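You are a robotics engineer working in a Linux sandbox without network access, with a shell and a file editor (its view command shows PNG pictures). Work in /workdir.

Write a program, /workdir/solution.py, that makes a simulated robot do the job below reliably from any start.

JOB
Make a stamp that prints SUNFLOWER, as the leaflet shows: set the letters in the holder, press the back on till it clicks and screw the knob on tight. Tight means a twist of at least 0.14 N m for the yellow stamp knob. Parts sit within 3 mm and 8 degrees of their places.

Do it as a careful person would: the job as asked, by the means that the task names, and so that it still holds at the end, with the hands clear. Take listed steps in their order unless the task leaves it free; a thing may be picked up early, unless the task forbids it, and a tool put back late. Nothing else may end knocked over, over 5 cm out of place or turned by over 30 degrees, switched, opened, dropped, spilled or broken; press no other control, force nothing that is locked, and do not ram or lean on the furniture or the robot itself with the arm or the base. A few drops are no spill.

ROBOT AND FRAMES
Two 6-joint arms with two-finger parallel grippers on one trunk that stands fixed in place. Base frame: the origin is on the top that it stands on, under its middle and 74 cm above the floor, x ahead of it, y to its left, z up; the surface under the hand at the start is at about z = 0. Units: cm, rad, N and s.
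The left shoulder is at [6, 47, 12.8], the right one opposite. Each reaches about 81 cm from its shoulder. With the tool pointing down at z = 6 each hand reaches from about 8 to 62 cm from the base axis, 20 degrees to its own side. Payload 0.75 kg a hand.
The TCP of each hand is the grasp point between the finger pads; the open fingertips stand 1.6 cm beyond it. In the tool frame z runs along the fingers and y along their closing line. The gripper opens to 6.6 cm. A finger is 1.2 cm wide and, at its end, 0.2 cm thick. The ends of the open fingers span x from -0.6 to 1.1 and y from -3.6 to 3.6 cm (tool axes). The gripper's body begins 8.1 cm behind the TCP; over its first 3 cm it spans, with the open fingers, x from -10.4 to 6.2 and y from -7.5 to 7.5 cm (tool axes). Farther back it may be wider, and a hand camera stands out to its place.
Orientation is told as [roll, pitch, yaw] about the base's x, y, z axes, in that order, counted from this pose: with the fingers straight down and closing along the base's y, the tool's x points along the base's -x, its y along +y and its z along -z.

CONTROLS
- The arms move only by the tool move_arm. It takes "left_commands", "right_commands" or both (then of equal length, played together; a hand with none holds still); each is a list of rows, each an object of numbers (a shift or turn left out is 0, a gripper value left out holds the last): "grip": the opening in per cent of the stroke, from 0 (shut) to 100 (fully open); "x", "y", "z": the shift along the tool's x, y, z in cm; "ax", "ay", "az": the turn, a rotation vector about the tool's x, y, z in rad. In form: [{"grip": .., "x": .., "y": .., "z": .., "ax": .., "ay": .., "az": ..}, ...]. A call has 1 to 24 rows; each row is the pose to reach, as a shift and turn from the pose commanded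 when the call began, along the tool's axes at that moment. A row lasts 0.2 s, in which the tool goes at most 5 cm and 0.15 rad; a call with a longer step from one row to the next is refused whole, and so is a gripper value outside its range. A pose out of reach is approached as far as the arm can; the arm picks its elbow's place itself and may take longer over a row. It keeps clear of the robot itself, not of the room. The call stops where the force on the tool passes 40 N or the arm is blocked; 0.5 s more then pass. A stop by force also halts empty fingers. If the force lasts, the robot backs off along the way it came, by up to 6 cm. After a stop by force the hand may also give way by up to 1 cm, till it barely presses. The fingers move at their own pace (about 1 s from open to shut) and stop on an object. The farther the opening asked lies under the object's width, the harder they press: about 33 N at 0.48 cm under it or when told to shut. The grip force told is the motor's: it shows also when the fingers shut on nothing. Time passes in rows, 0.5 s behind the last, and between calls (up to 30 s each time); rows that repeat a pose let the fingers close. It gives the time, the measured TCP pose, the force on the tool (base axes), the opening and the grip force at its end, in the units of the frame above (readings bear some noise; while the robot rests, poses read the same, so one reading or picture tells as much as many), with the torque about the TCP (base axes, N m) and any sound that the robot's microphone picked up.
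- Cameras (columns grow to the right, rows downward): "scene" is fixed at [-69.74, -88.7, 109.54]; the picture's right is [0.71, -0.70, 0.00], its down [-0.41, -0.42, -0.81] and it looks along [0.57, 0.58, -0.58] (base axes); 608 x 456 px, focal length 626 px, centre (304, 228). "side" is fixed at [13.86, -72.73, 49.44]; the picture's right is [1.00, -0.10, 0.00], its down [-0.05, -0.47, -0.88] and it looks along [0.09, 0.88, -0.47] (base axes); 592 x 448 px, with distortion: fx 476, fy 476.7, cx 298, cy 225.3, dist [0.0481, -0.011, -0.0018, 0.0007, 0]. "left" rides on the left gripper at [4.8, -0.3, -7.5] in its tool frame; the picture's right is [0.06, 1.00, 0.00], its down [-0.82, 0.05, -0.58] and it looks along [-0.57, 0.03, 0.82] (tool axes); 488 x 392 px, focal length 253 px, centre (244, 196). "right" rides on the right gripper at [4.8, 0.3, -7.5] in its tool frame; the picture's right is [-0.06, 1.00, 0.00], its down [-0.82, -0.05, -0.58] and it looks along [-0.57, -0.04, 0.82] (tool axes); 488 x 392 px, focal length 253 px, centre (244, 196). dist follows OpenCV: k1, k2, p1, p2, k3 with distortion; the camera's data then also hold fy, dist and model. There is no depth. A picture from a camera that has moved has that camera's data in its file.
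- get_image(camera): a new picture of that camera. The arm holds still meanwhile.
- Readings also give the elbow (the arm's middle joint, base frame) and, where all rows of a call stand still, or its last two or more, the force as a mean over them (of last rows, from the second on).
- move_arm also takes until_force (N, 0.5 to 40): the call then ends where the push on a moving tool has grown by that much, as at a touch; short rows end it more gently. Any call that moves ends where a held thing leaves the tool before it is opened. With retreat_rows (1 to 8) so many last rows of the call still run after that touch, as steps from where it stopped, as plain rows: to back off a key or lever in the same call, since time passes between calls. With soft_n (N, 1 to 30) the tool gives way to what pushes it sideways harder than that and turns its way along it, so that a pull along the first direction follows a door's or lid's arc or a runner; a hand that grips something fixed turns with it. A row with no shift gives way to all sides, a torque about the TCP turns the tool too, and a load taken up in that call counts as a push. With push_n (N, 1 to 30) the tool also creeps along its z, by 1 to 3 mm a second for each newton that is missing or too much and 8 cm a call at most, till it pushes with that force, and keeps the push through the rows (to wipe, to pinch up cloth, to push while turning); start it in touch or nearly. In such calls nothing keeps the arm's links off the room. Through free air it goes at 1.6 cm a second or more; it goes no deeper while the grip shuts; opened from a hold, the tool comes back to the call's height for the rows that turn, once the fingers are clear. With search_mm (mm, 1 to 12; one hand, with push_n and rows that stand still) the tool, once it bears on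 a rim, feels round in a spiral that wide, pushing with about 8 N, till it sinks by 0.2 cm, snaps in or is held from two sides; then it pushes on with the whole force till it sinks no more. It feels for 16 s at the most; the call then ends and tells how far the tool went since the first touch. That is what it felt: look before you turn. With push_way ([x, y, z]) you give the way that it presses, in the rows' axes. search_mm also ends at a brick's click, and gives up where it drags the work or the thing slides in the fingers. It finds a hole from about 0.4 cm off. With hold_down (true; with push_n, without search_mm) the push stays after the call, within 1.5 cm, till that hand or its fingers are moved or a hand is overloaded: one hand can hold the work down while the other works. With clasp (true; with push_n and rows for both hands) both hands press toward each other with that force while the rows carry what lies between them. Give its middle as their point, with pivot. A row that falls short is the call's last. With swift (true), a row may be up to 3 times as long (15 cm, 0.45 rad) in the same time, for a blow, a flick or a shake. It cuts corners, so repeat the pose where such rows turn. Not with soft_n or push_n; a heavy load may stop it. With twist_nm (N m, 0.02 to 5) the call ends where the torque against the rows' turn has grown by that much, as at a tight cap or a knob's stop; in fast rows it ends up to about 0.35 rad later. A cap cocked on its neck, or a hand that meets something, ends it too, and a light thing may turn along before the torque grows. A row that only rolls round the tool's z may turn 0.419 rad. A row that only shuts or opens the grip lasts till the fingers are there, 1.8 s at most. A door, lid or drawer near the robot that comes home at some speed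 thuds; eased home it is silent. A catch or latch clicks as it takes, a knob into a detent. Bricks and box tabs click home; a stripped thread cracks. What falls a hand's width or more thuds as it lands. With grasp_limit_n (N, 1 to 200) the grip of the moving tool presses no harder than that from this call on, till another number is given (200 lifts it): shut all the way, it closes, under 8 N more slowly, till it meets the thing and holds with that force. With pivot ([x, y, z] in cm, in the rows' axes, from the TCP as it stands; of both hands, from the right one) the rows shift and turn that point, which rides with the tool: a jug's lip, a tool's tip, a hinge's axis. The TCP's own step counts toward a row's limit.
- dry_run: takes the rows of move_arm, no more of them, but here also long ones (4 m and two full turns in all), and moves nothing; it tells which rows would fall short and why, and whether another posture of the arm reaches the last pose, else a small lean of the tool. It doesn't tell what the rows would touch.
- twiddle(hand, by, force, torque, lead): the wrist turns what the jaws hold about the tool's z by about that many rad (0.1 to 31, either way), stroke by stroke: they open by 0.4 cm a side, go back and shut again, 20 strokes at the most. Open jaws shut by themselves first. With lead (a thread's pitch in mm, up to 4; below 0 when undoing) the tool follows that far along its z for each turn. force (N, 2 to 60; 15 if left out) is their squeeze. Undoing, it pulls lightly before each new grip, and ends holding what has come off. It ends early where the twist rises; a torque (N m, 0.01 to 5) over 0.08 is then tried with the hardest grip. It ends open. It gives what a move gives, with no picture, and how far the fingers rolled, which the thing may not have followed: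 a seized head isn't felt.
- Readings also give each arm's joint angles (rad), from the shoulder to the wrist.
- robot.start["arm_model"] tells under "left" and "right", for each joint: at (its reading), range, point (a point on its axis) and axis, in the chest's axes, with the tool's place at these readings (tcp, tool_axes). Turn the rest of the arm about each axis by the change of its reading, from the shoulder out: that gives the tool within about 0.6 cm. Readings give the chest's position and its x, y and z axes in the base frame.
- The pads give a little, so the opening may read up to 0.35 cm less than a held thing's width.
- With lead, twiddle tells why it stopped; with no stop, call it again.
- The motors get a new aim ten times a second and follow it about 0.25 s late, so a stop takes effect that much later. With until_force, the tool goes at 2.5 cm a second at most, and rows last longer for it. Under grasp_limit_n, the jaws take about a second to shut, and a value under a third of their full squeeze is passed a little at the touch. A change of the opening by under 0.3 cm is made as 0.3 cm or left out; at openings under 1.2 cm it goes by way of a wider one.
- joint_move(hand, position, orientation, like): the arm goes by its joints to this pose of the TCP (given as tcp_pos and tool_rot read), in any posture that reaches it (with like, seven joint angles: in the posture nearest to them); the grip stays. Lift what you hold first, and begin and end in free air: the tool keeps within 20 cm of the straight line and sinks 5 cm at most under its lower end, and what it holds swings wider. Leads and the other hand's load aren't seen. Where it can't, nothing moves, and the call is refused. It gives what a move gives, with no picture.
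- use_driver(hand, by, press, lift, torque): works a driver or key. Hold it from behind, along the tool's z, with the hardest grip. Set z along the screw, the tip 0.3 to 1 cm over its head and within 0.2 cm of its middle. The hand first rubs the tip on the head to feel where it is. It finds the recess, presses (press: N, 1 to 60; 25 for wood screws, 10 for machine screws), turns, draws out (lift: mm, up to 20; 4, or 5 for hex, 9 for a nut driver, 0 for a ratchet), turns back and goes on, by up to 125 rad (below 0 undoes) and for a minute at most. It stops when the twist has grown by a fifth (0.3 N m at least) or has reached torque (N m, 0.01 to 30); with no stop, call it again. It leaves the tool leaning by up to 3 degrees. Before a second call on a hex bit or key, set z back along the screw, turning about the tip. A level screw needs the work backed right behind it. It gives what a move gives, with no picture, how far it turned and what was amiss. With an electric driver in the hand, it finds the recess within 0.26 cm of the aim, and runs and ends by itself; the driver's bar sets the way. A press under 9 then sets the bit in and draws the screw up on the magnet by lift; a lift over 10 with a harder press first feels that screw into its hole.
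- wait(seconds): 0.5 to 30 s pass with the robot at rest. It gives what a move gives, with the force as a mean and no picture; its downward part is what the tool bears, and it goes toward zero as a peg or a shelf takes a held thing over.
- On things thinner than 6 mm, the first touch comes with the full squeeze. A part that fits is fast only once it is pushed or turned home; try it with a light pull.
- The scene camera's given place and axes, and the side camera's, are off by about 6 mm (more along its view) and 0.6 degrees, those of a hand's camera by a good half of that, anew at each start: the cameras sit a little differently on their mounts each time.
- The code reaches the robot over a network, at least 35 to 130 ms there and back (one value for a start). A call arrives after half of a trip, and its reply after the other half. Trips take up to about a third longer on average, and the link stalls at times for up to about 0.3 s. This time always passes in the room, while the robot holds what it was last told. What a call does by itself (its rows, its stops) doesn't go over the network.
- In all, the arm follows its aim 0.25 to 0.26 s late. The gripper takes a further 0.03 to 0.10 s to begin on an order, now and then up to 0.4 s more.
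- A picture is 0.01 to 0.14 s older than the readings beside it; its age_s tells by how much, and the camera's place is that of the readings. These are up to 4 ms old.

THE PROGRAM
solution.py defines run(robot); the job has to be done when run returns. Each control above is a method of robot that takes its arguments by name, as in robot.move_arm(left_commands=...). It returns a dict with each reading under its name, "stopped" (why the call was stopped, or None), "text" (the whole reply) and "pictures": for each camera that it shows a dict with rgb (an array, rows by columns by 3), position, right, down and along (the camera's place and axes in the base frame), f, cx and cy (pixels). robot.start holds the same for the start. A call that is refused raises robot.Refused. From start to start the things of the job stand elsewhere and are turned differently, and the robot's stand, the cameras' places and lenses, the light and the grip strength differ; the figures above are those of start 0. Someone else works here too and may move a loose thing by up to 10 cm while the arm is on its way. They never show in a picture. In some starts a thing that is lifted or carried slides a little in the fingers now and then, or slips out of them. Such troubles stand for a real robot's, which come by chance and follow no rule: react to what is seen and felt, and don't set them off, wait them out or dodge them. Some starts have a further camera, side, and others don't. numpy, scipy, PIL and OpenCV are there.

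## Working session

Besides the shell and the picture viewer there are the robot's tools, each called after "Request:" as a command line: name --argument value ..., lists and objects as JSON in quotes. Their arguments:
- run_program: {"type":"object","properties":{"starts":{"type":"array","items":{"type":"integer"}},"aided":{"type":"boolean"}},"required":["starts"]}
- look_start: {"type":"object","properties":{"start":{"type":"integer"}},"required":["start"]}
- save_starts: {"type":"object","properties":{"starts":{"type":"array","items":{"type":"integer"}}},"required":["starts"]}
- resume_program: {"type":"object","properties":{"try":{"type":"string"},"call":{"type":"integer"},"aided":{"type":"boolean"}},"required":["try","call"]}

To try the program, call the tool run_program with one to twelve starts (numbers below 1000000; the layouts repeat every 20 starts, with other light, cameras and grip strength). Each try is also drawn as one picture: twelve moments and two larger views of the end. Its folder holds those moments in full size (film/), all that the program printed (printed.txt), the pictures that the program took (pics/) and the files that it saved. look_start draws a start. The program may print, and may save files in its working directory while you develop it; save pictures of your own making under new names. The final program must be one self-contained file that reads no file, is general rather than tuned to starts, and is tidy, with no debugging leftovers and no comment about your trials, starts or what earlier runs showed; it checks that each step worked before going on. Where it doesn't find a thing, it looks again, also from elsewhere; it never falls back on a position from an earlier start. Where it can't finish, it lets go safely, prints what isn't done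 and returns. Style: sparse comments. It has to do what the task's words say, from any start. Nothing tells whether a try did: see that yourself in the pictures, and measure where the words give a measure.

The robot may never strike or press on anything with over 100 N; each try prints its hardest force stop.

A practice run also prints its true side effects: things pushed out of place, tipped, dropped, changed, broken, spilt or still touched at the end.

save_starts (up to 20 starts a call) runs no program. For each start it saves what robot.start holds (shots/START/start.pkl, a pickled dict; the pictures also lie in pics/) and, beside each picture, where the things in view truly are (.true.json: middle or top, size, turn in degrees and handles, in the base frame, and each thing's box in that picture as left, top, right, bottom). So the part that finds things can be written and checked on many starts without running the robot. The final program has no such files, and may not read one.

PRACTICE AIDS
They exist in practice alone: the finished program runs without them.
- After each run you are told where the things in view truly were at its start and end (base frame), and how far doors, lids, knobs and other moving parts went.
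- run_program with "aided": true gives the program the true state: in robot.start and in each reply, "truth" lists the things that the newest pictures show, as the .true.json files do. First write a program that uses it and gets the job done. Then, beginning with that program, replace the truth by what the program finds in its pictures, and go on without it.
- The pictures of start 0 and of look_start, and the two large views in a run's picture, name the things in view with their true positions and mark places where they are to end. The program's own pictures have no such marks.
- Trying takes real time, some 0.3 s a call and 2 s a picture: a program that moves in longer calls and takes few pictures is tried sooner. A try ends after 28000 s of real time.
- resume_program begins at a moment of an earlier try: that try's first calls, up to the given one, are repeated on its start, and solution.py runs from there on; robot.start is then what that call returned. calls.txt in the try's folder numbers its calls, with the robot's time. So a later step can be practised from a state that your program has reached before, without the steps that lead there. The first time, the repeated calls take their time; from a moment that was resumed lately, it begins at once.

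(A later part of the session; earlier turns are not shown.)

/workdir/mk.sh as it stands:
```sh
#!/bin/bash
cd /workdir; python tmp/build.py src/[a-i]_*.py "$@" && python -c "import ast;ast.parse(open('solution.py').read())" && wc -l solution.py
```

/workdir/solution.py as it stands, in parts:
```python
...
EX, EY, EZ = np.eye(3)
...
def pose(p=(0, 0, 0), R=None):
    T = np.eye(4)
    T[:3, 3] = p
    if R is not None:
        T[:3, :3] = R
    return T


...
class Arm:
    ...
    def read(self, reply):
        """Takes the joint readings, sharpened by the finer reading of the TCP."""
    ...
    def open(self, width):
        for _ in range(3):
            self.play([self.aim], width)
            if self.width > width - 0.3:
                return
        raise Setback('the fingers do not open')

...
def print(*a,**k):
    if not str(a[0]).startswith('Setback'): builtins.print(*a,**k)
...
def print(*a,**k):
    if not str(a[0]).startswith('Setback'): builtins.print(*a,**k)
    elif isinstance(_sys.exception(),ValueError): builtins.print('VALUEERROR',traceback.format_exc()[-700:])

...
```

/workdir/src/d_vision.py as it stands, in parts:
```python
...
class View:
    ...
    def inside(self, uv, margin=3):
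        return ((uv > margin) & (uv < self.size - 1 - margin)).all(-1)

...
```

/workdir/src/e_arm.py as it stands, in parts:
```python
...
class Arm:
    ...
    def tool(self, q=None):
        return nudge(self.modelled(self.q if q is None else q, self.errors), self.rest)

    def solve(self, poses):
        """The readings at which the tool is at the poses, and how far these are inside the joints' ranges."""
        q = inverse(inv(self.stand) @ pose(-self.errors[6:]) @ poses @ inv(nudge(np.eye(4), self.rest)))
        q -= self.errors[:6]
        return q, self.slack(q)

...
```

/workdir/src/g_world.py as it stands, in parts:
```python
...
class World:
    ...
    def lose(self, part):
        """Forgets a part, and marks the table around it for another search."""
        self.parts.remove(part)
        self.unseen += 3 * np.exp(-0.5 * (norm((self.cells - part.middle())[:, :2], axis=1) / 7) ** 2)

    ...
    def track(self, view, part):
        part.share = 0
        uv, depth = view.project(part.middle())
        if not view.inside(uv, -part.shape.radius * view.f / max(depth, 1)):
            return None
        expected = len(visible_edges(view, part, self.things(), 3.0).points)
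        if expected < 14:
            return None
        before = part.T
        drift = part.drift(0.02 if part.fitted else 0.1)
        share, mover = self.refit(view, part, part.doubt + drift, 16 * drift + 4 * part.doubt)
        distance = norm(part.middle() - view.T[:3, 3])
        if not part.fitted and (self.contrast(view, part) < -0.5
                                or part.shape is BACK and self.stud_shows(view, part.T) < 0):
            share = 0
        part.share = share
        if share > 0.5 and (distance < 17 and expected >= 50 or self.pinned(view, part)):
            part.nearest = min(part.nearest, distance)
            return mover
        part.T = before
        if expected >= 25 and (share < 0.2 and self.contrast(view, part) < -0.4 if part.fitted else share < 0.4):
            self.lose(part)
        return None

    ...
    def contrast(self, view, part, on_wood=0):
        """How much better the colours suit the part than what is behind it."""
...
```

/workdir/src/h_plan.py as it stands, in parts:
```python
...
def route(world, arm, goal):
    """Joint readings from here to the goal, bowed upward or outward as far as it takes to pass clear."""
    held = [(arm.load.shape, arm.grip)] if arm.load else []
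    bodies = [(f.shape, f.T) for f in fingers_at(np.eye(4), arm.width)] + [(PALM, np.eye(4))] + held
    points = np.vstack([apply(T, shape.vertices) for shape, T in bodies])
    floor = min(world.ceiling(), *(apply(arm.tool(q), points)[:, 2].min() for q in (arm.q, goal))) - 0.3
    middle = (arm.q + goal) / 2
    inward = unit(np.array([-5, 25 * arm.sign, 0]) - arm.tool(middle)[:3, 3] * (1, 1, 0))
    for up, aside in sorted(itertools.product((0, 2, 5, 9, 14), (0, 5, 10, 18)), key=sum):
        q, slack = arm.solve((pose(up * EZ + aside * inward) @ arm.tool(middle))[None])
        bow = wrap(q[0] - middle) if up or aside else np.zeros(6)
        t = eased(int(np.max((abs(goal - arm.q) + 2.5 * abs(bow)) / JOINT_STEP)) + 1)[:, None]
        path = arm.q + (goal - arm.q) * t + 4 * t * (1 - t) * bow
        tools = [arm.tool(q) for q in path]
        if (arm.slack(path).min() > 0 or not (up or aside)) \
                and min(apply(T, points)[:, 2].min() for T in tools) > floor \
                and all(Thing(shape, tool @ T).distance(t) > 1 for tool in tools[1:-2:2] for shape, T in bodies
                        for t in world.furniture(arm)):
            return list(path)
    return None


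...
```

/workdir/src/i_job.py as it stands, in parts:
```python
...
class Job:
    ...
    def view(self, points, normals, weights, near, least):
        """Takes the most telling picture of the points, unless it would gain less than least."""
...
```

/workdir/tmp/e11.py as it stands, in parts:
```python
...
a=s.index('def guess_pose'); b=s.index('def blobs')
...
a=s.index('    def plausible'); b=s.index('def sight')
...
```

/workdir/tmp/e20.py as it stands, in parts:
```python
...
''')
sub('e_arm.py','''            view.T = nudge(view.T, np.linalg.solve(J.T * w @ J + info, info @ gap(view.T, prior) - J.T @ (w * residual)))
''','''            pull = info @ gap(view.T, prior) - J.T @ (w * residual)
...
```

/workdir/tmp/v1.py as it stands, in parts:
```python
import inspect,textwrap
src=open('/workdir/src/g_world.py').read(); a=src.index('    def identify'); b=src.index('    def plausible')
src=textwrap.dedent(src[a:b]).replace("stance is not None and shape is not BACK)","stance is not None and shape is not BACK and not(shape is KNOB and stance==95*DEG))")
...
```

```bash
cd /workdir; python - <<'EOF'
import sys; sys.path.insert(0,'tmp'); from sub import sub
sub('g_world.py','''        if expected >= 25 and (share < 0.2 and self.contrast(view, part) < -0.4 if part.fitted else share < 0.4):
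            self.lose(part)
''','''        gone = share < 0.2 and self.contrast(view, part) < -0.4 if part.fitted else share < 0.4
        if gone and expected >= 25 and view.inside(uv):
            self.lose(part)
''')
EOF
grep -n "def inside" -A3 src/d_vision.py; awk 'length>120' src/*.py; diff -r old/src_e21 src; cp -r src old/src_e22; ./mk.sh
```

```text
71:    def inside(self, uv, margin=3):
72-        return ((uv > margin) & (uv < self.size - 1 - margin)).all(-1)
73-
74-    def hand(self):
diff -r old/src_e21/g_world.py src/g_world.py
42c42
<         self.parts, self.hints, self.fallen = [], [], None
---
>         self.parts, self.hints, self.tried, self.fallen = [], [], [], None
173c173,174
<         if expected >= 25 and (share < 0.2 and self.contrast(view, part) < -0.4 if part.fitted else share < 0.4):
---
>         gone = share < 0.2 and self.contrast(view, part) < -0.4 if part.fitted else share < 0.4
>         if gone and expected >= 25 and view.inside(uv):
diff -r old/src_e21/h_plan.py src/h_plan.py
170a171,172
>     repeats = sum(norm((tools[0] - T) * (7, 7, 7, 1), axis=(1, 2)) < 2 for T in world.tried)
>     cost[0] += 0.5 * np.reshape(repeats, (-1, 1)) ** 2
diff -r old/src_e21/i_job.py src/i_job.py
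50a51,57
>     def lookout(self, arm, T, opening):
>         """A pose above T, set back where the camera of a leaning hand would look past what lies there."""
>         over = self.above(arm, T)
>         ahead = max(apply(inv(over), T[:3, 3])[0] - 2.5, 0)
>         back = pose(1.4 * ahead * unit(T[:3, 0] * (1, 1, 0))) @ over
>         return back if arm.solve(back[None])[1][0] > 0 and clearance(self.world, arm, back, opening, None) > 0 else over
> 
128a136
>         world.tried.append(T)
130c138
<         self.travel(arm, self.above(arm, T), opening)
---
>         self.travel(arm, self.lookout(arm, T, opening), opening)
2139 solution.py
```

```bash
cd /workdir; sed -n 1,400p solution.py
```

```text
"""Assembles the SUNFLOWER word stamp. Units: cm, rad, N, s."""
import contextlib
import functools
import itertools
from collections import Counter, namedtuple

import cv2
import numpy as np
from numpy.linalg import norm
from scipy.spatial import ConvexHull
from scipy.spatial.transform import Rotation

DEG = np.pi / 180
GOLDEN_ANGLE = np.pi * (3 - np.sqrt(5))
EX, EY, EZ = np.eye(3)


# ---------------------------------------------------------------- geometry

def turn(v):
    return cv2.Rodrigues(np.asarray(v, float))[0]


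def rotvec(R):
    return Rotation.from_matrix(R).as_rotvec()


def pose(p=(0, 0, 0), R=None):
    T = np.eye(4)
    T[:3, 3] = p
    if R is not None:
        T[:3, :3] = R
    return T


def spin(v):
    return pose(R=turn(v))


def inv(T):
    return pose(-T[:3, :3].T @ T[:3, 3], T[:3, :3].T)


def apply(T, X):
    return np.asarray(X, float) @ T[:3, :3].T + T[:3, 3]


def nudge(T, d):
    """T shifted and turned by the six numbers d, along its own axes."""
    return T @ pose(d[:3], turn(d[3:]))


def turns(vectors):
    T = np.tile(np.eye(4), (len(vectors), 1, 1))
    T[:, :3, :3] = Rotation.from_rotvec(vectors).as_matrix()
    return T


def nudges(d):
    T = turns(d[:, 3:])
    T[:, :3, 3] = d[:, :3]
    return T


def adjoint(T):
    """Takes nudges along the axes of T to the frame in which T is given."""
    R = T[:3, :3]
    return np.block([[R, np.cross(T[:3, 3], R.T).T], [0 * R, R]])


def gap(A, B):
    """The six numbers that nudge A into B."""
    D = inv(A) @ B
    return np.r_[D[:3, 3], rotvec(D[:3, :3])]


def raised(T, dz):
    return pose((0, 0, dz)) @ T


def unit(v):
    return v / np.maximum(norm(v, axis=-1, keepdims=True), 1e-12)


def wrap(a):
    return (a + np.pi) % (2 * np.pi) - np.pi


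def flat(x, y, z, yaw):
    return pose((x, y, z), turn(yaw * EZ))


DOWN = np.diag([-1.0, 1.0, -1.0])


def tool_at(p, yaw, tilt=0):
    return pose(p, turn(yaw * EZ) @ DOWN @ turn(tilt * EY))


# -------------------------------------------------------------- kinematics

UPPER_ARM = np.array([5.955, 0.0, 30.0])
FOREARM, HAND = 30.0, 19.98
JOINT_AXES = (EZ, EY, EY, EZ, EY, EZ)
JOINT_LINKS = (0 * EZ, UPPER_ARM, FOREARM * EZ, 0 * EZ, 0 * EZ, HAND * EZ)
JOINT_RANGES = {side: np.array([waist, (-1.81, 1.22), (0.4, 3.1), (-3.05, 3.05), (0.15, 2.0), (-3.05, 3.05)]).T
                for side, waist in (('left', (-1.34, 1.05)), ('right', (-1.05, 1.34)))}


def chain(q):
    """Joint points, joint axes and tool pose, from the shoulder."""
    p, R, points, axes = np.zeros(3), np.eye(3), [], []
    for angle, axis, link in zip(q, JOINT_AXES, JOINT_LINKS):
        points.append(p)
        axes.append(R @ axis)
        R = R @ turn(angle * axis)
        p = p + R @ link
    return np.array(points), np.array(axes), pose(p, R)


def forward(q):
    return chain(q)[2]


def inverse(T):
    """Joint angles for many tool poses given from the shoulder; the elbow is straight where they are too far."""
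    w = T[:, :3, 3] - HAND * T[:, :3, 2]
    upper, bend = norm(UPPER_ARM), np.arctan2(UPPER_ARM[0], UPPER_ARM[2])
    elbow = np.arccos(np.clip(((w * w).sum(1) - upper ** 2 - FOREARM ** 2) / (2 * upper * FOREARM), -1, 1))
    waist = np.arctan2(w[:, 1], w[:, 0])
    lift = (np.arctan2(norm(w[:, :2], axis=1), w[:, 2])
            - np.arctan2(FOREARM * np.sin(elbow), upper + FOREARM * np.cos(elbow)))
    W = turns(np.outer(-lift - elbow, EY)) @ turns(np.outer(-waist, EZ)) @ T
    return np.c_[waist, lift - bend, elbow + bend, np.arctan2(W[:, 1, 2], W[:, 0, 2]),
                 np.arccos(np.clip(W[:, 2, 2], -1, 1)), np.arctan2(W[:, 2, 1], -W[:, 2, 0])]


# ------------------------------------------------------------------ shapes

MAT, WOOD, DARK, WHITE, YELLOW, RED, BROWN, ANY = range(8)


def corners(x, y, z):
    return np.array(list(itertools.product(x, y, z)), float)


def block(cx, cy, sx, sy, z0, z1):
    return corners((cx - sx / 2, cx + sx / 2), (cy - sy / 2, cy + sy / 2), (z0, z1))


def lathe(cx, cy, profile, sides=16):
    a = np.arange(sides) * 2 * np.pi / sides
    return np.array([(cx + r * np.cos(t), cy + r * np.sin(t), z) for r, z in profile for t in a])


def spread(a, b, step):
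    n = max(1, int(norm(b - a) / step))
    return a + (b - a) * ((np.arange(n) + 0.5) / n)[:, None]


class Shape:
    """Convex solids (vertices, stuff), with points strewn along their edges and printed lines."""

    def __init__(self, solids, lines=(), step=0.08):
        self.solids = solids
        self.stuff = np.array([stuff for _, stuff in solids])
        self.vertices = np.vstack([v for v, _ in solids])
        self.middle = (self.vertices.min(0) + self.vertices.max(0)) / 2
        self.radius = norm(self.vertices - self.middle, axis=1).max()
        self.levers = norm(np.cross((self.vertices - self.middle)[:, None], np.eye(3)), axis=2).max(0)
        self.centres = np.array([(v.min(0) + v.max(0)) / 2 for v, _ in solids])
        self.radii = np.array([norm(v - c, axis=1).max() for (v, _), c in zip(solids, self.centres)])
        faces, edges = [], [(np.array(a, float), np.array(b, float), EZ, EZ, -1) for a, b in lines]
        for i, (v, _) in enumerate(solids):
            hull = ConvexHull(v)
            eq = hull.equations
            faces.append(eq[np.unique(eq.round(5) + 0.0, axis=0, return_index=True)[1]])
            for f, others in enumerate(hull.neighbors):
                for g in others:
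                    if f < g and eq[f, :3] @ eq[g, :3] < 0.9999:
                        a, b = np.intersect1d(hull.simplices[f], hull.simplices[g])
                        edges.append((v[a], v[b], eq[f, :3], eq[g, :3], i))
        most = max(map(len, faces))
        self.planes = np.array([np.r_[f, np.repeat(f[:1], most - len(f), 0)] for f in faces])
        rows = []
        for a, b, n1, n2, owner in edges:
            p = spread(a, b, step if norm(b - a) < 100 else 200)
            to_end = np.minimum(norm(p - a, axis=1), norm(p - b, axis=1))
            if owner >= 0 and len(faces[owner]) > 12:
                to_end[:] = 9
            rows.append(np.c_[p, to_end, np.tile(np.r_[(b - a) / len(p), n1, n2, owner], (len(p), 1))])
        rows = np.vstack(rows)
        self.points, self.to_end, self.steps = rows[:, :3], rows[:, 3], rows[:, 4:7]
        self.n1, self.n2, self.owner = rows[:, 7:10], rows[:, 10:13], rows[:, 13].astype(int)
        self.frame = np.r_[self.vertices, self.centres, self.points[::int(0.3 / step) + 1]]

    def cast(self, origin, rays):
        """First hits of rays: which rays, their depth, the solid and the face's normal."""
        c = self.centres - origin
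        along = unit(rays) @ c.T
        ray, solid = np.nonzero((c * c).sum(1) - np.maximum(along, 0) ** 2 < self.radii ** 2)
        height = (self.planes[..., :3] @ origin + self.planes[..., 3])[solid]
        slope = np.einsum('npk,nk->np', self.planes[solid, :, :3], rays[ray])
        t = -height / np.where(slope == 0, 1e-12, slope)
        enter = np.where(slope < 0, t, -np.inf)
        face, depth = enter.argmax(1), enter.max(1)
        hit = np.nonzero((depth > 0) & (depth < np.where(slope >= 0, t, np.inf).min(1)))[0]
        hit = hit[np.argsort(depth[hit])]
        hit = hit[np.unique(ray[hit], return_index=True)[1]]
        return ray[hit], depth[hit], solid[hit], self.planes[solid[hit], face[hit], :3]

    def distance(self, points):
        """A lower bound of each point's distance from the shape, negative inside it."""
        out = norm(points[:, None] - self.centres, axis=2) - self.radii
        i, s = np.nonzero(out < 3)
        inside = np.einsum('npk,nk->np', self.planes[s, :, :3], points[i]) + self.planes[s, :, 3]
        out[i, s] = np.maximum(out[i, s], inside.max(1))
        return out.min(1)


class Thing:
    """A shape at the pose T. A resting one is known to stand or lie flat on its support."""

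    def __init__(self, shape, T, resting=True):
        self.shape, self.T, self.resting = shape, T, resting
        self.doubt = np.zeros((6, 6))
        self.ink = np.zeros((len(GLYPHS), 4))
        self.nearest, self.share, self.inspections, self.fitted = np.inf, 0, 0, False

    def middle(self):
        return apply(self.T, self.shape.middle)

    def heights(self):
        return apply(self.T, self.shape.vertices)[:, 2]

    def distance(self, other):
        """A lower bound of the distance from another thing, negative where they overlap."""
        apart = norm(self.middle() - other.middle()) - self.shape.radius - other.shape.radius
        if apart > 3:
            return apart
        D = inv(other.T) @ self.T
        return min(other.shape.distance(apply(D, self.shape.frame)).min(),
                   self.shape.distance(apply(inv(D), other.shape.vertices)).min())

    def drift(self, shift):
        """Covariance of a nudge of about that size which leaves the thing on its support."""
        R = np.kron(np.eye(2), self.T[:3, :3])
        held = 0.03 if self.resting else 0.5
        root = R.T @ np.diag([1, 1, held, held, held, 1]) @ R * shift * np.r_[1, 1, 1, 0.5 / self.shape.levers]
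        return root @ root.T

    def expect(self, T, slide=0):
        """Takes the thing to rest at T, give or take a slide along its z."""
        self.T, self.resting, self.doubt = T, True, np.diag(np.r_[slide * EZ, 0 * EZ] ** 2)

    def lead(self, letter):
        """By how much the peg's print suits this letter better than any other."""
        i = list(GLYPHS).index(letter)
        return self.ink[i].max() - np.delete(self.ink, i, 0).max()

    def reads(self, letter):
        """Whether the peg surely bears the letter, with its frame the right way round."""
        ink = self.ink[list(GLYPHS).index(letter)]
        others = ink[1::2] if letter in HALF_TURN_ALIKE else ink[1:]
        return self.lead(letter) > SURE and ink[0] - others.max() > SURE


# ------------------------------------------------------------------ models
# All places are in the board's frame: origin on the table under its middle, axes like the robot's.

WORD, HALF_TURN_ALIKE = 'SUNFLOWER', 'SNO'
SURE = 4.0
MAT_TOP = 0.89
BOARD_SIZE = (32.0, 72.0)
HOLDER_HOME = pose((-7.5, 0, 0))
SLOT_Y = [1.75 * (4 - i) for i in range(len(WORD))]
SLOT_WIDTH, RIM_Z, POST_Z, PIN_Z, PIN_Y = 1.56, 3.51, 5.52, 6.53, 9.2
PEG_WIDTH, PEG_LENGTH, NECK_LENGTH = 1.49, 4.3, 0.91
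BACK_WIDTH, BACK_THICKNESS, STUD_TOP, KNOB_HEIGHT, KNOB_WIDTH = 2.56, 1.2, 2.1, 3.5, 3.18
STUD_FOOT = POST_Z + BACK_THICKNESS
ON_ITS_STUD, KNOB_STANCES = 141 * DEG, (0, 92 * DEG, 68 * DEG, np.pi)
RACKS = list(itertools.product((-10, -3), (-21.5, 21.5)))
RACK_HOLES, RACK_Z, REST_Z, SEATED_Z, LEDGE_Z = (-4.5, 0, 4.5), 2.0, 1.68, 1.2, 2.05


def arc(x, y, rx, ry, start, end):
    return [(x + rx * np.cos(a), y + ry * np.sin(a)) for a in np.linspace(start, end, 16) * DEG]


GLYPHS = {
    'S': [arc(0, 0.52, 0.8, 0.52, 15, 265) + arc(0, -0.52, 0.87, 0.53, 85, -170)],
    'U': [[(-0.82, 1.05)] + arc(0, -0.3, 0.82, 0.75, 180, 360) + [(0.82, 1.05)]],
    'N': [[(-0.82, -1.05), (-0.82, 1.05), (-0.7, 1.05), (0.7, -1.05), (0.82, -1.05), (0.82, 1.05)]],
    'F': [[(-0.6, -1.05), (-0.6, 1), (0.85, 1)], [(-0.6, -0.1), (0.8, -0.1)]],
    'L': [[(-0.6, 1.05), (-0.6, -1), (0.85, -1)]],
    'O': [arc(0, 0, 1, 1.05, 0, 180) + arc(0, 0, 1, 1.05, 180, 360)],
    'W': [[(-1.38, 1.05), (-0.75, -1.05), (0, 1), (0.75, -1.05), (1.38, 1.05)]],
    'E': [[(0.8, 1), (-0.72, 1), (-0.72, -1), (0.85, -1)], [(-0.72, 0), (0.7, 0)]],
    'R': [[(-0.85, -1.05), (-0.85, 1)] + arc(0.2, 0.44, 0.62, 0.56, 90, -90) + [(-0.85, -0.12)],
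          [(0.2, -0.15), (0.88, -1.05)]],
    'A': [[(-0.92, -1.05), (-0.08, 1.03), (0.08, 1.03), (0.92, -1.05)], [(-0.6, -0.42), (0.6, -0.42)]],
    'D': [[(-0.82, -1), (-0.82, 1)] + arc(0, 0, 0.92, 1, 90, -90) + [(-0.82, -1)]],
    'Y': [[(-0.82, 1.05), (0, -0.15), (0.82, 1.05)], [(0, -0.15), (0, -1.05)]],
}


def comb(x, y, width, length, holes, hole, z, stuff):
    """A bar along y with square holes through it."""
    solids = [(corners((x + s * hole / 2, x + s * width / 2), (y - length / 2, y + length / 2), z), stuff)
              for s in (-1, 1)]
    ys = [-length / 2] + [h + s * hole / 2 for h in sorted(holes) for s in (-1, 1)] + [length / 2]
    return solids + [(corners((x - hole / 2, x + hole / 2), (y + a, y + b), z), stuff)
                     for a, b in zip(ys[::2], ys[1::2])]


def make_board():
    solids = [(block(0, 0, 400, 400, -1, 0), WOOD), (block(0, 0, *BOARD_SIZE, 0, MAT_TOP - 0.1), WOOD),
              (block(0, 0, *BOARD_SIZE, MAT_TOP - 0.1, MAT_TOP), MAT)]
    for x, y in RACKS:
        solids += comb(x, y, 2.8, 12.6, RACK_HOLES, 1.26, (MAT_TOP, RACK_Z), BROWN)
    solids += [(block(3, y, 0.8, 2, MAT_TOP, REST_Z), WOOD) for y in (-2.5, 10.5)]
    for s in (-1, 1):
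        solids.append((corners((-9.6, -5.4), (s * 10.06, s * 11), (MAT_TOP, 2.68)), WOOD))
        solids += [(corners(x, (s * 8.2, s * 10.06), (MAT_TOP, 2.68)), WOOD) for x in ((-9.6, -8.86), (-6.14, -5.4))]
    grid = ([((x, -34, 0.9), (x, 34, 0.9)) for x in range(-14, 15, 2)]
            + [((-14, y, 0.9), (14, y, 0.9)) for y in range(-34, 35, 2)])
    return Shape(solids, grid, step=0.12)


def make_holder():
    solids = comb(0, 0, 2.6, 16.86, SLOT_Y, SLOT_WIDTH, (1.72, RIM_Z), DARK)
    for s in (-1, 1):
        solids.append((corners((-1.3, 1.3), (s * 8.43, s * 10), (1.72, POST_Z)), DARK))
        solids.append((lathe(0, s * PIN_Y, [(0.33, POST_Z), (0.33, PIN_Z - 0.2), (0.15, PIN_Z)], 12), ANY))
    return Shape(solids)


def make_finger(s):
    """A finger in the tool's frame when the grip is shut; s is its side."""
    blade = np.array([(0.79, 0, 1.6), (0.79, 0.2, 1.6), (-0.18, 0, 1.58), (-0.18, 0.2, 1.58),
                      (1.92, 0.6, -4.0), (1.92, 2.64, -4.0), (-2.62, 0.68, -5.1), (-2.62, 2.9, -5.1)])
    root = corners((-3, 2.3), (0.6, 3.3), (-4.25, -8.1))
    return Shape([(blade * [1, s, 1], DARK), (root * [1, s, 1], ANY)])


def finger_outline(s):
    lines = (((0.85, 0.32, 1.32), (1.81, 2.4, -3.44)), ((-0.3, 0.03, 1.25), (-2.38, 0.61, -4.43)),
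             ((0.6, 0, 1.596), (0.0, 0, 1.584)))
    return [np.array(line) * [1, s, 1] for line in lines]


BOARD, HOLDER = make_board(), make_holder()
FITTINGS = Shape(BOARD.solids[3:], step=1)
PEG = Shape([(block(0, 0, PEG_WIDTH, PEG_WIDTH, NECK_LENGTH, PEG_LENGTH - 0.01), WOOD),
             (block(0, 0, PEG_WIDTH, PEG_WIDTH, PEG_LENGTH - 0.01, PEG_LENGTH), WHITE),
             (block(0, 0, 1.1, 1.1, 0.21, NECK_LENGTH), WOOD), (block(0, 0, 1.08, 1.08, 0, 0.21), RED)])
BACK = Shape(comb(0, 0, BACK_WIDTH, 19.98, (-PIN_Y, PIN_Y), 0.76, (0, BACK_THICKNESS), BROWN)
             + [(lathe(0, 0, [(0.25, BACK_THICKNESS), (0.25, STUD_TOP - 0.2), (0.19, STUD_TOP)], 12), YELLOW)])
KNOB = Shape([(lathe(0, 0, [(0.9, 1.12), (1.59, 1.72), (1.59, 3.02), (1.28, 3.33), (0.95, KNOB_HEIGHT)], 24), YELLOW),
              (lathe(0, 0, [(0.9, 0), (0.9, 1.12)], 24), YELLOW)])
STAMP = Shape(HOLDER.solids + [(v + POST_Z * EZ, stuff) for v, stuff in BACK.solids]
              + [(block(0, 0, PEG_WIDTH, 2 * SLOT_Y[0] + PEG_WIDTH, RIM_Z, POST_Z), WOOD)])
FINGERS = {s: make_finger(s) for s in (-1, 1)}
PALM = Shape([(corners(*box), DARK) for box in (
    ((-2.6, 2.6), (-7.5, 7.5), (-11.5, -8.1)), ((2.6, 6.2), (-1.5, 1.5), (-10, -6.8)),
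    ((-11, -2.6), (-2.6, 2.6), (-14, -8.3)), ((-3.5, 3.5), (-3.5, 3.5), (-24, -11.5)))], step=1.5)
LEAFLET = Shape([(np.r_[corners((17.1, 37), (-21.5, 21.5), [0]), corners([32.4], (-21.5, 21.5), [27])], ANY)], step=9)
TRUNK = Shape([(lathe(0, 0, [(5.6, 0), (5.6, 5.5), (4, 11)]), ANY),
               (np.vstack([lathe(-1.3, 0, [(2.2, 10)]), lathe(-17, 0, [(2.2, 60)])]), ANY)], step=9)
SHOULDER = Shape([(lathe(0, 0, [(10, -12.8), (10, 5)]), ANY)], step=9)


def fingers_at(tool, width):
    return [Thing(shape, tool @ pose((0, s * width / 2, 0))) for s, shape in FINGERS.items()]


def ground(p):
    return MAT_TOP * (abs(p[..., :2]) < np.array(BOARD_SIZE) / 2).all(-1)


SEATS = {PEG: np.r_[[(x, y + dy, RACK_Z - NECK_LENGTH) for x, y in RACKS for dy in RACK_HOLES],
                    apply(HOLDER_HOME, corners([0], SLOT_Y, (SEATED_Z, LEDGE_Z)))],
         KNOB: apply(HOLDER_HOME, [(0, 0, STUD_FOOT + 0.35)])}
RIBS = np.linspace(-9.9, 9.9, 22)
SKINS = {PEG: np.r_[corners((-0.68, 0.68), (-0.68, 0.68), np.linspace(NECK_LENGTH, PEG_LENGTH, 8)),
                    block(0, 0, 1, 1, 0, 0.45)],
         KNOB: KNOB.vertices[::2],
         BACK: np.r_[corners(RIBS, (-1.2, -0.4, 0.4, 1.2), (0, BACK_THICKNESS))[:, [1, 0, 2]], [STUD_TOP * EZ]]}


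def stands(middles, levels, seats):
    """Whether parts with these middles and lowest levels stand on free ground or in one of the seats."""
    seated = (norm(middles[:, None, :2] - seats[:, :2], axis=2) < 0.7) & (abs(levels[:, None] - seats[:, 2]) < 0.01)
    beside = (abs(middles - HOLDER_HOME[:3, 3])[:, :2] > (1.7, 10.4)).any(1)
    return seated.any(1) | beside & (abs(levels - ground(middles)) < 0.01)


# ------------------------------------------------------------------ vision

GAMMA = 2.4
```

```bash
cd /workdir; sed -n 400,497p solution.py; python - <<'EOF'
import ast,re,collections
s=open('/workdir/solution.py').read(); t=ast.parse(s)
names=collections.Counter(re.findall(r'[A-Za-z_]\w*',s))
defs=set()
for n in ast.walk(t):
    if isinstance(n,(ast.FunctionDef,ast.ClassDef)): defs.add(n.name)
    if isinstance(n,ast.Name) and isinstance(n.ctx,ast.Store): defs.add(n.id)
    if isinstance(n,ast.Attribute) and isinstance(n.ctx,ast.Store): defs.add(n.attr)
    if isinstance(n,ast.alias): defs.add(n.asname or n.name)
print('once:',[d for d in defs if names[d]==1])
for f in ast.walk(t):
    if isinstance(f,ast.FunctionDef):
        st={n.id for n in ast.walk(f) if isinstance(n,ast.Name) and isinstance(n.ctx,ast.Store)}|{a.arg for a in f.args.args}
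        ld={n.id for n in ast.walk(f) if isinstance(n,ast.Name) and isinstance(n.ctx,ast.Load)}
        if st-ld-{'_','self'}: print(f.name,st-ld-{'_','self'})
EOF
grep -n -i -E "truth|open\(['\"]|pickle|start [0-9]|trial|debug|todo" solution.py; grep -n "#" solution.py | grep -v -- "-----"
```

```text
GAMMA = 2.4
MAT_HUE = np.array([-0.54, 0, 0.03], np.float32)


def ramp(v, low, high):
    return np.clip((v - low) / (high - low), 0, 1)


def sample(image, uv):
    points = uv.reshape(-1, 2).astype(np.float32)
    padded = np.zeros((len(points) // 1024 + 1, 1024, 2), np.float32)
    padded.reshape(-1, 2)[:len(points)] = points
    out = cv2.remap(image, padded, None, cv2.INTER_LINEAR, borderMode=cv2.BORDER_REPLICATE)
    return out.reshape((-1,) + image.shape[2:])[:len(points)].reshape(uv.shape[:-1] + image.shape[2:])


def morph(mask, step, size):
    return cv2.morphologyEx(np.uint8(mask), step, np.ones((size, size))) > 0


class View:
    """A picture, its camera's pose T and, per pixel, how well the colour suits each stuff."""

    def __init__(self, picture):
        axes = np.c_[picture['right'], picture['down'], picture['along']]
        self.told = pose(picture['position'], Rotation.from_matrix(axes).as_matrix())
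        self.T = self.told
        self.f, self.centre = picture['f'], np.array([picture['cx'], picture['cy']]) - 0.5
        self.size = np.array(picture['rgb'].shape[1::-1])
        self.light = cv2.GaussianBlur(picture['rgb'].astype(np.float32) ** GAMMA, (0, 0), 0.6)
        self.rgb = self.light ** (1 / GAMMA)
        self.fingers = []
        colour = np.log(self.rgb + 8)
        teal = colour[::3, ::3][colour[::3, ::3, 1] - colour[::3, ::3, 0] > 0.35]
        if len(teal) > 500:
            colour -= np.clip(np.median(teal - teal[:, 1:2], 0) - MAT_HUE, -0.07, 0.07) * 0.7
        self.colour = colour
        red, green, blue = colour.transpose(2, 0, 1)
        mat = ramp(green - red, 0.2, 0.42)
        warm = np.maximum(ramp(red - blue, 0.1, 0.3), 0.8 * ramp(red, 5.42, 5.54)) * ramp(red - green, -0.12, -0.02)
        grey = (1 - ramp(red - blue, 0.2, 0.4)) * (1 - mat)
        dark = np.maximum(grey * (1 - ramp(green, 4.8, 5.2)), 1 - ramp(green, 3.5, 4.0))
        white = grey * (0.4 + 0.6 * ramp(green, 4.3, 5.0))
        yellow = ramp(2 * green - blue - red, 0.25, 0.6) * (1 - mat)
        rubber = np.maximum(ramp(red - green, 0.3, 0.55), 0.7 * (1 - mat) * (1 - ramp(green, 3.8, 4.4)))
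        brown = ramp(red - green, 0.02, 0.09) * (0.3 + 0.7 * ramp(red - green - 0.4 * (red - blue), -0.02, 0.02))
        brass = ((green - blue - 1.3 * (red - green) > 0.15) | (green > 5.45)) & (red - green > -0.05)
        self.brass = morph(morph(brass, cv2.MORPH_OPEN, 3), cv2.MORPH_CLOSE, 3)
        self.halves = np.dstack([mat, warm, dark, white]), np.dstack([yellow, rubber, brown, np.full_like(mat, 0.7)])
        self.suits = np.dstack(self.halves)

    def suit(self, uv):
        return np.concatenate([sample(half, uv) for half in self.halves], -1)

    def project(self, X):
        c = apply(inv(self.T), X)
        return c[..., :2] / np.maximum(c[..., 2:], 0.1) * self.f + self.centre, c[..., 2]

    def rays(self, uv):
        d = (np.asarray(uv, float) - self.centre) / self.f
        return np.concatenate([d, np.ones(d.shape[:-1] + (1,))], -1) @ self.T[:3, :3].T

    def at_height(self, uv, z):
        d = self.rays(uv)
        return self.T[:3, 3] + d * (z - self.T[2, 3]) / np.minimum(d[..., 2:], -1e-3)

    def inside(self, uv, margin=3):
        return ((uv > margin) & (uv < self.size - 1 - margin)).all(-1)

    def hand(self):
        return [Thing(f.shape, self.T @ f.T) for f in self.fingers]

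    def cast(self, uv, things):
        """What the pixels show: depth, index of the thing (-1 for none), stuff and normal."""
        rays = self.rays(uv)
        depth, which = np.full(len(uv), 1e3), np.full(len(uv), -1)
        stuff, normal = np.full(len(uv), ANY), np.zeros((len(uv), 3))
        for i, thing in enumerate(things):
            R = thing.T[:3, :3]
            ray, d, solid, n = thing.shape.cast(apply(inv(thing.T), self.T[:3, 3]), rays @ R)
            near = d < depth[ray]
            ray = ray[near]
            depth[ray], which[ray] = d[near], i
            stuff[ray], normal[ray] = thing.shape.stuff[solid[near]], n[near] @ R.T
        return depth, which, stuff, normal


Edges = namedtuple('Edges', 'points across sides lit line')
Marks = namedtuple('Marks', 'points across uv weight')


def pick(rows, keep):
    return type(rows)(*(column[keep] for column in rows))


def visible_edges(view, thing, scene, spacing=5.0):
    """Points of the thing at which the picture should show an edge, and what lies on either side."""
    s = thing.shape
once: []
route {'slack'}
269:# All places are in the board's frame: origin on the table under its middle, axes like the robot's.
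553:    # Blur is symmetric in linear light only, so the exact place is taken there.
905:# Each printed face: its middle, right and up in the peg's frame, and half the letter's height.
1470:    # The hand clears the table at tilts from -55 to 40 degrees, which is just enough for a quarter turn.
1616:        # Per number of legs left: the cost of arriving anywhere with each grasp and arm, and of going on from there.
1695:    # Moving and looking
1796:    # Picking up and putting down
1921:    # Fitting
2100:    # The whole job
```

```bash
cd /workdir; python - <<'EOF'
import sys,re; sys.path.insert(0,'tmp'); from sub import sub
sub('h_plan.py','''        q, slack = arm.solve((pose(up * EZ + aside * inward) @ arm.tool(middle))[None])
''','''        q, _ = arm.solve((pose(up * EZ + aside * inward) @ arm.tool(middle))[None])
''')
for f in ('d_vision.py','e_arm.py'):
    s=open('src/'+f).read(); s=re.sub(r'(?<![.\w])pick\(','subset(',s); open('src/'+f,'w').write(s)
EOF
grep -n "pick(\|subset(" src/*.py; awk 'length>120' src/*.py; rm -r old/src_e22; cp -r src old/src_e22; ./mk.sh; cp solution.py old/sol_e22.py; time python -c "import solution"
```

```text
src/d_vision.py:96:def subset(rows, keep):
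src/d_vision.py:132:    return subset(Edges(s.points[keep], across, stuff[:, 1:3], lit, line), ok)
src/d_vision.py:201:                edges = subset(edges, edges.sides[:, 0] != edges.sides[:, 1])
src/e_arm.py:35:        marks = find_marks(view, hand, subset(edges, view.inside(view.project(points)[0], 6)), reach)
src/i_job.py:119:    def pick(self, arm, part, grasp, letter):
src/i_job.py:236:            self.pick(arm, part, grasp, letter)
2139 solution.py
real	0m1.869s
user	0m1.893s
sys	0m0.158s
```

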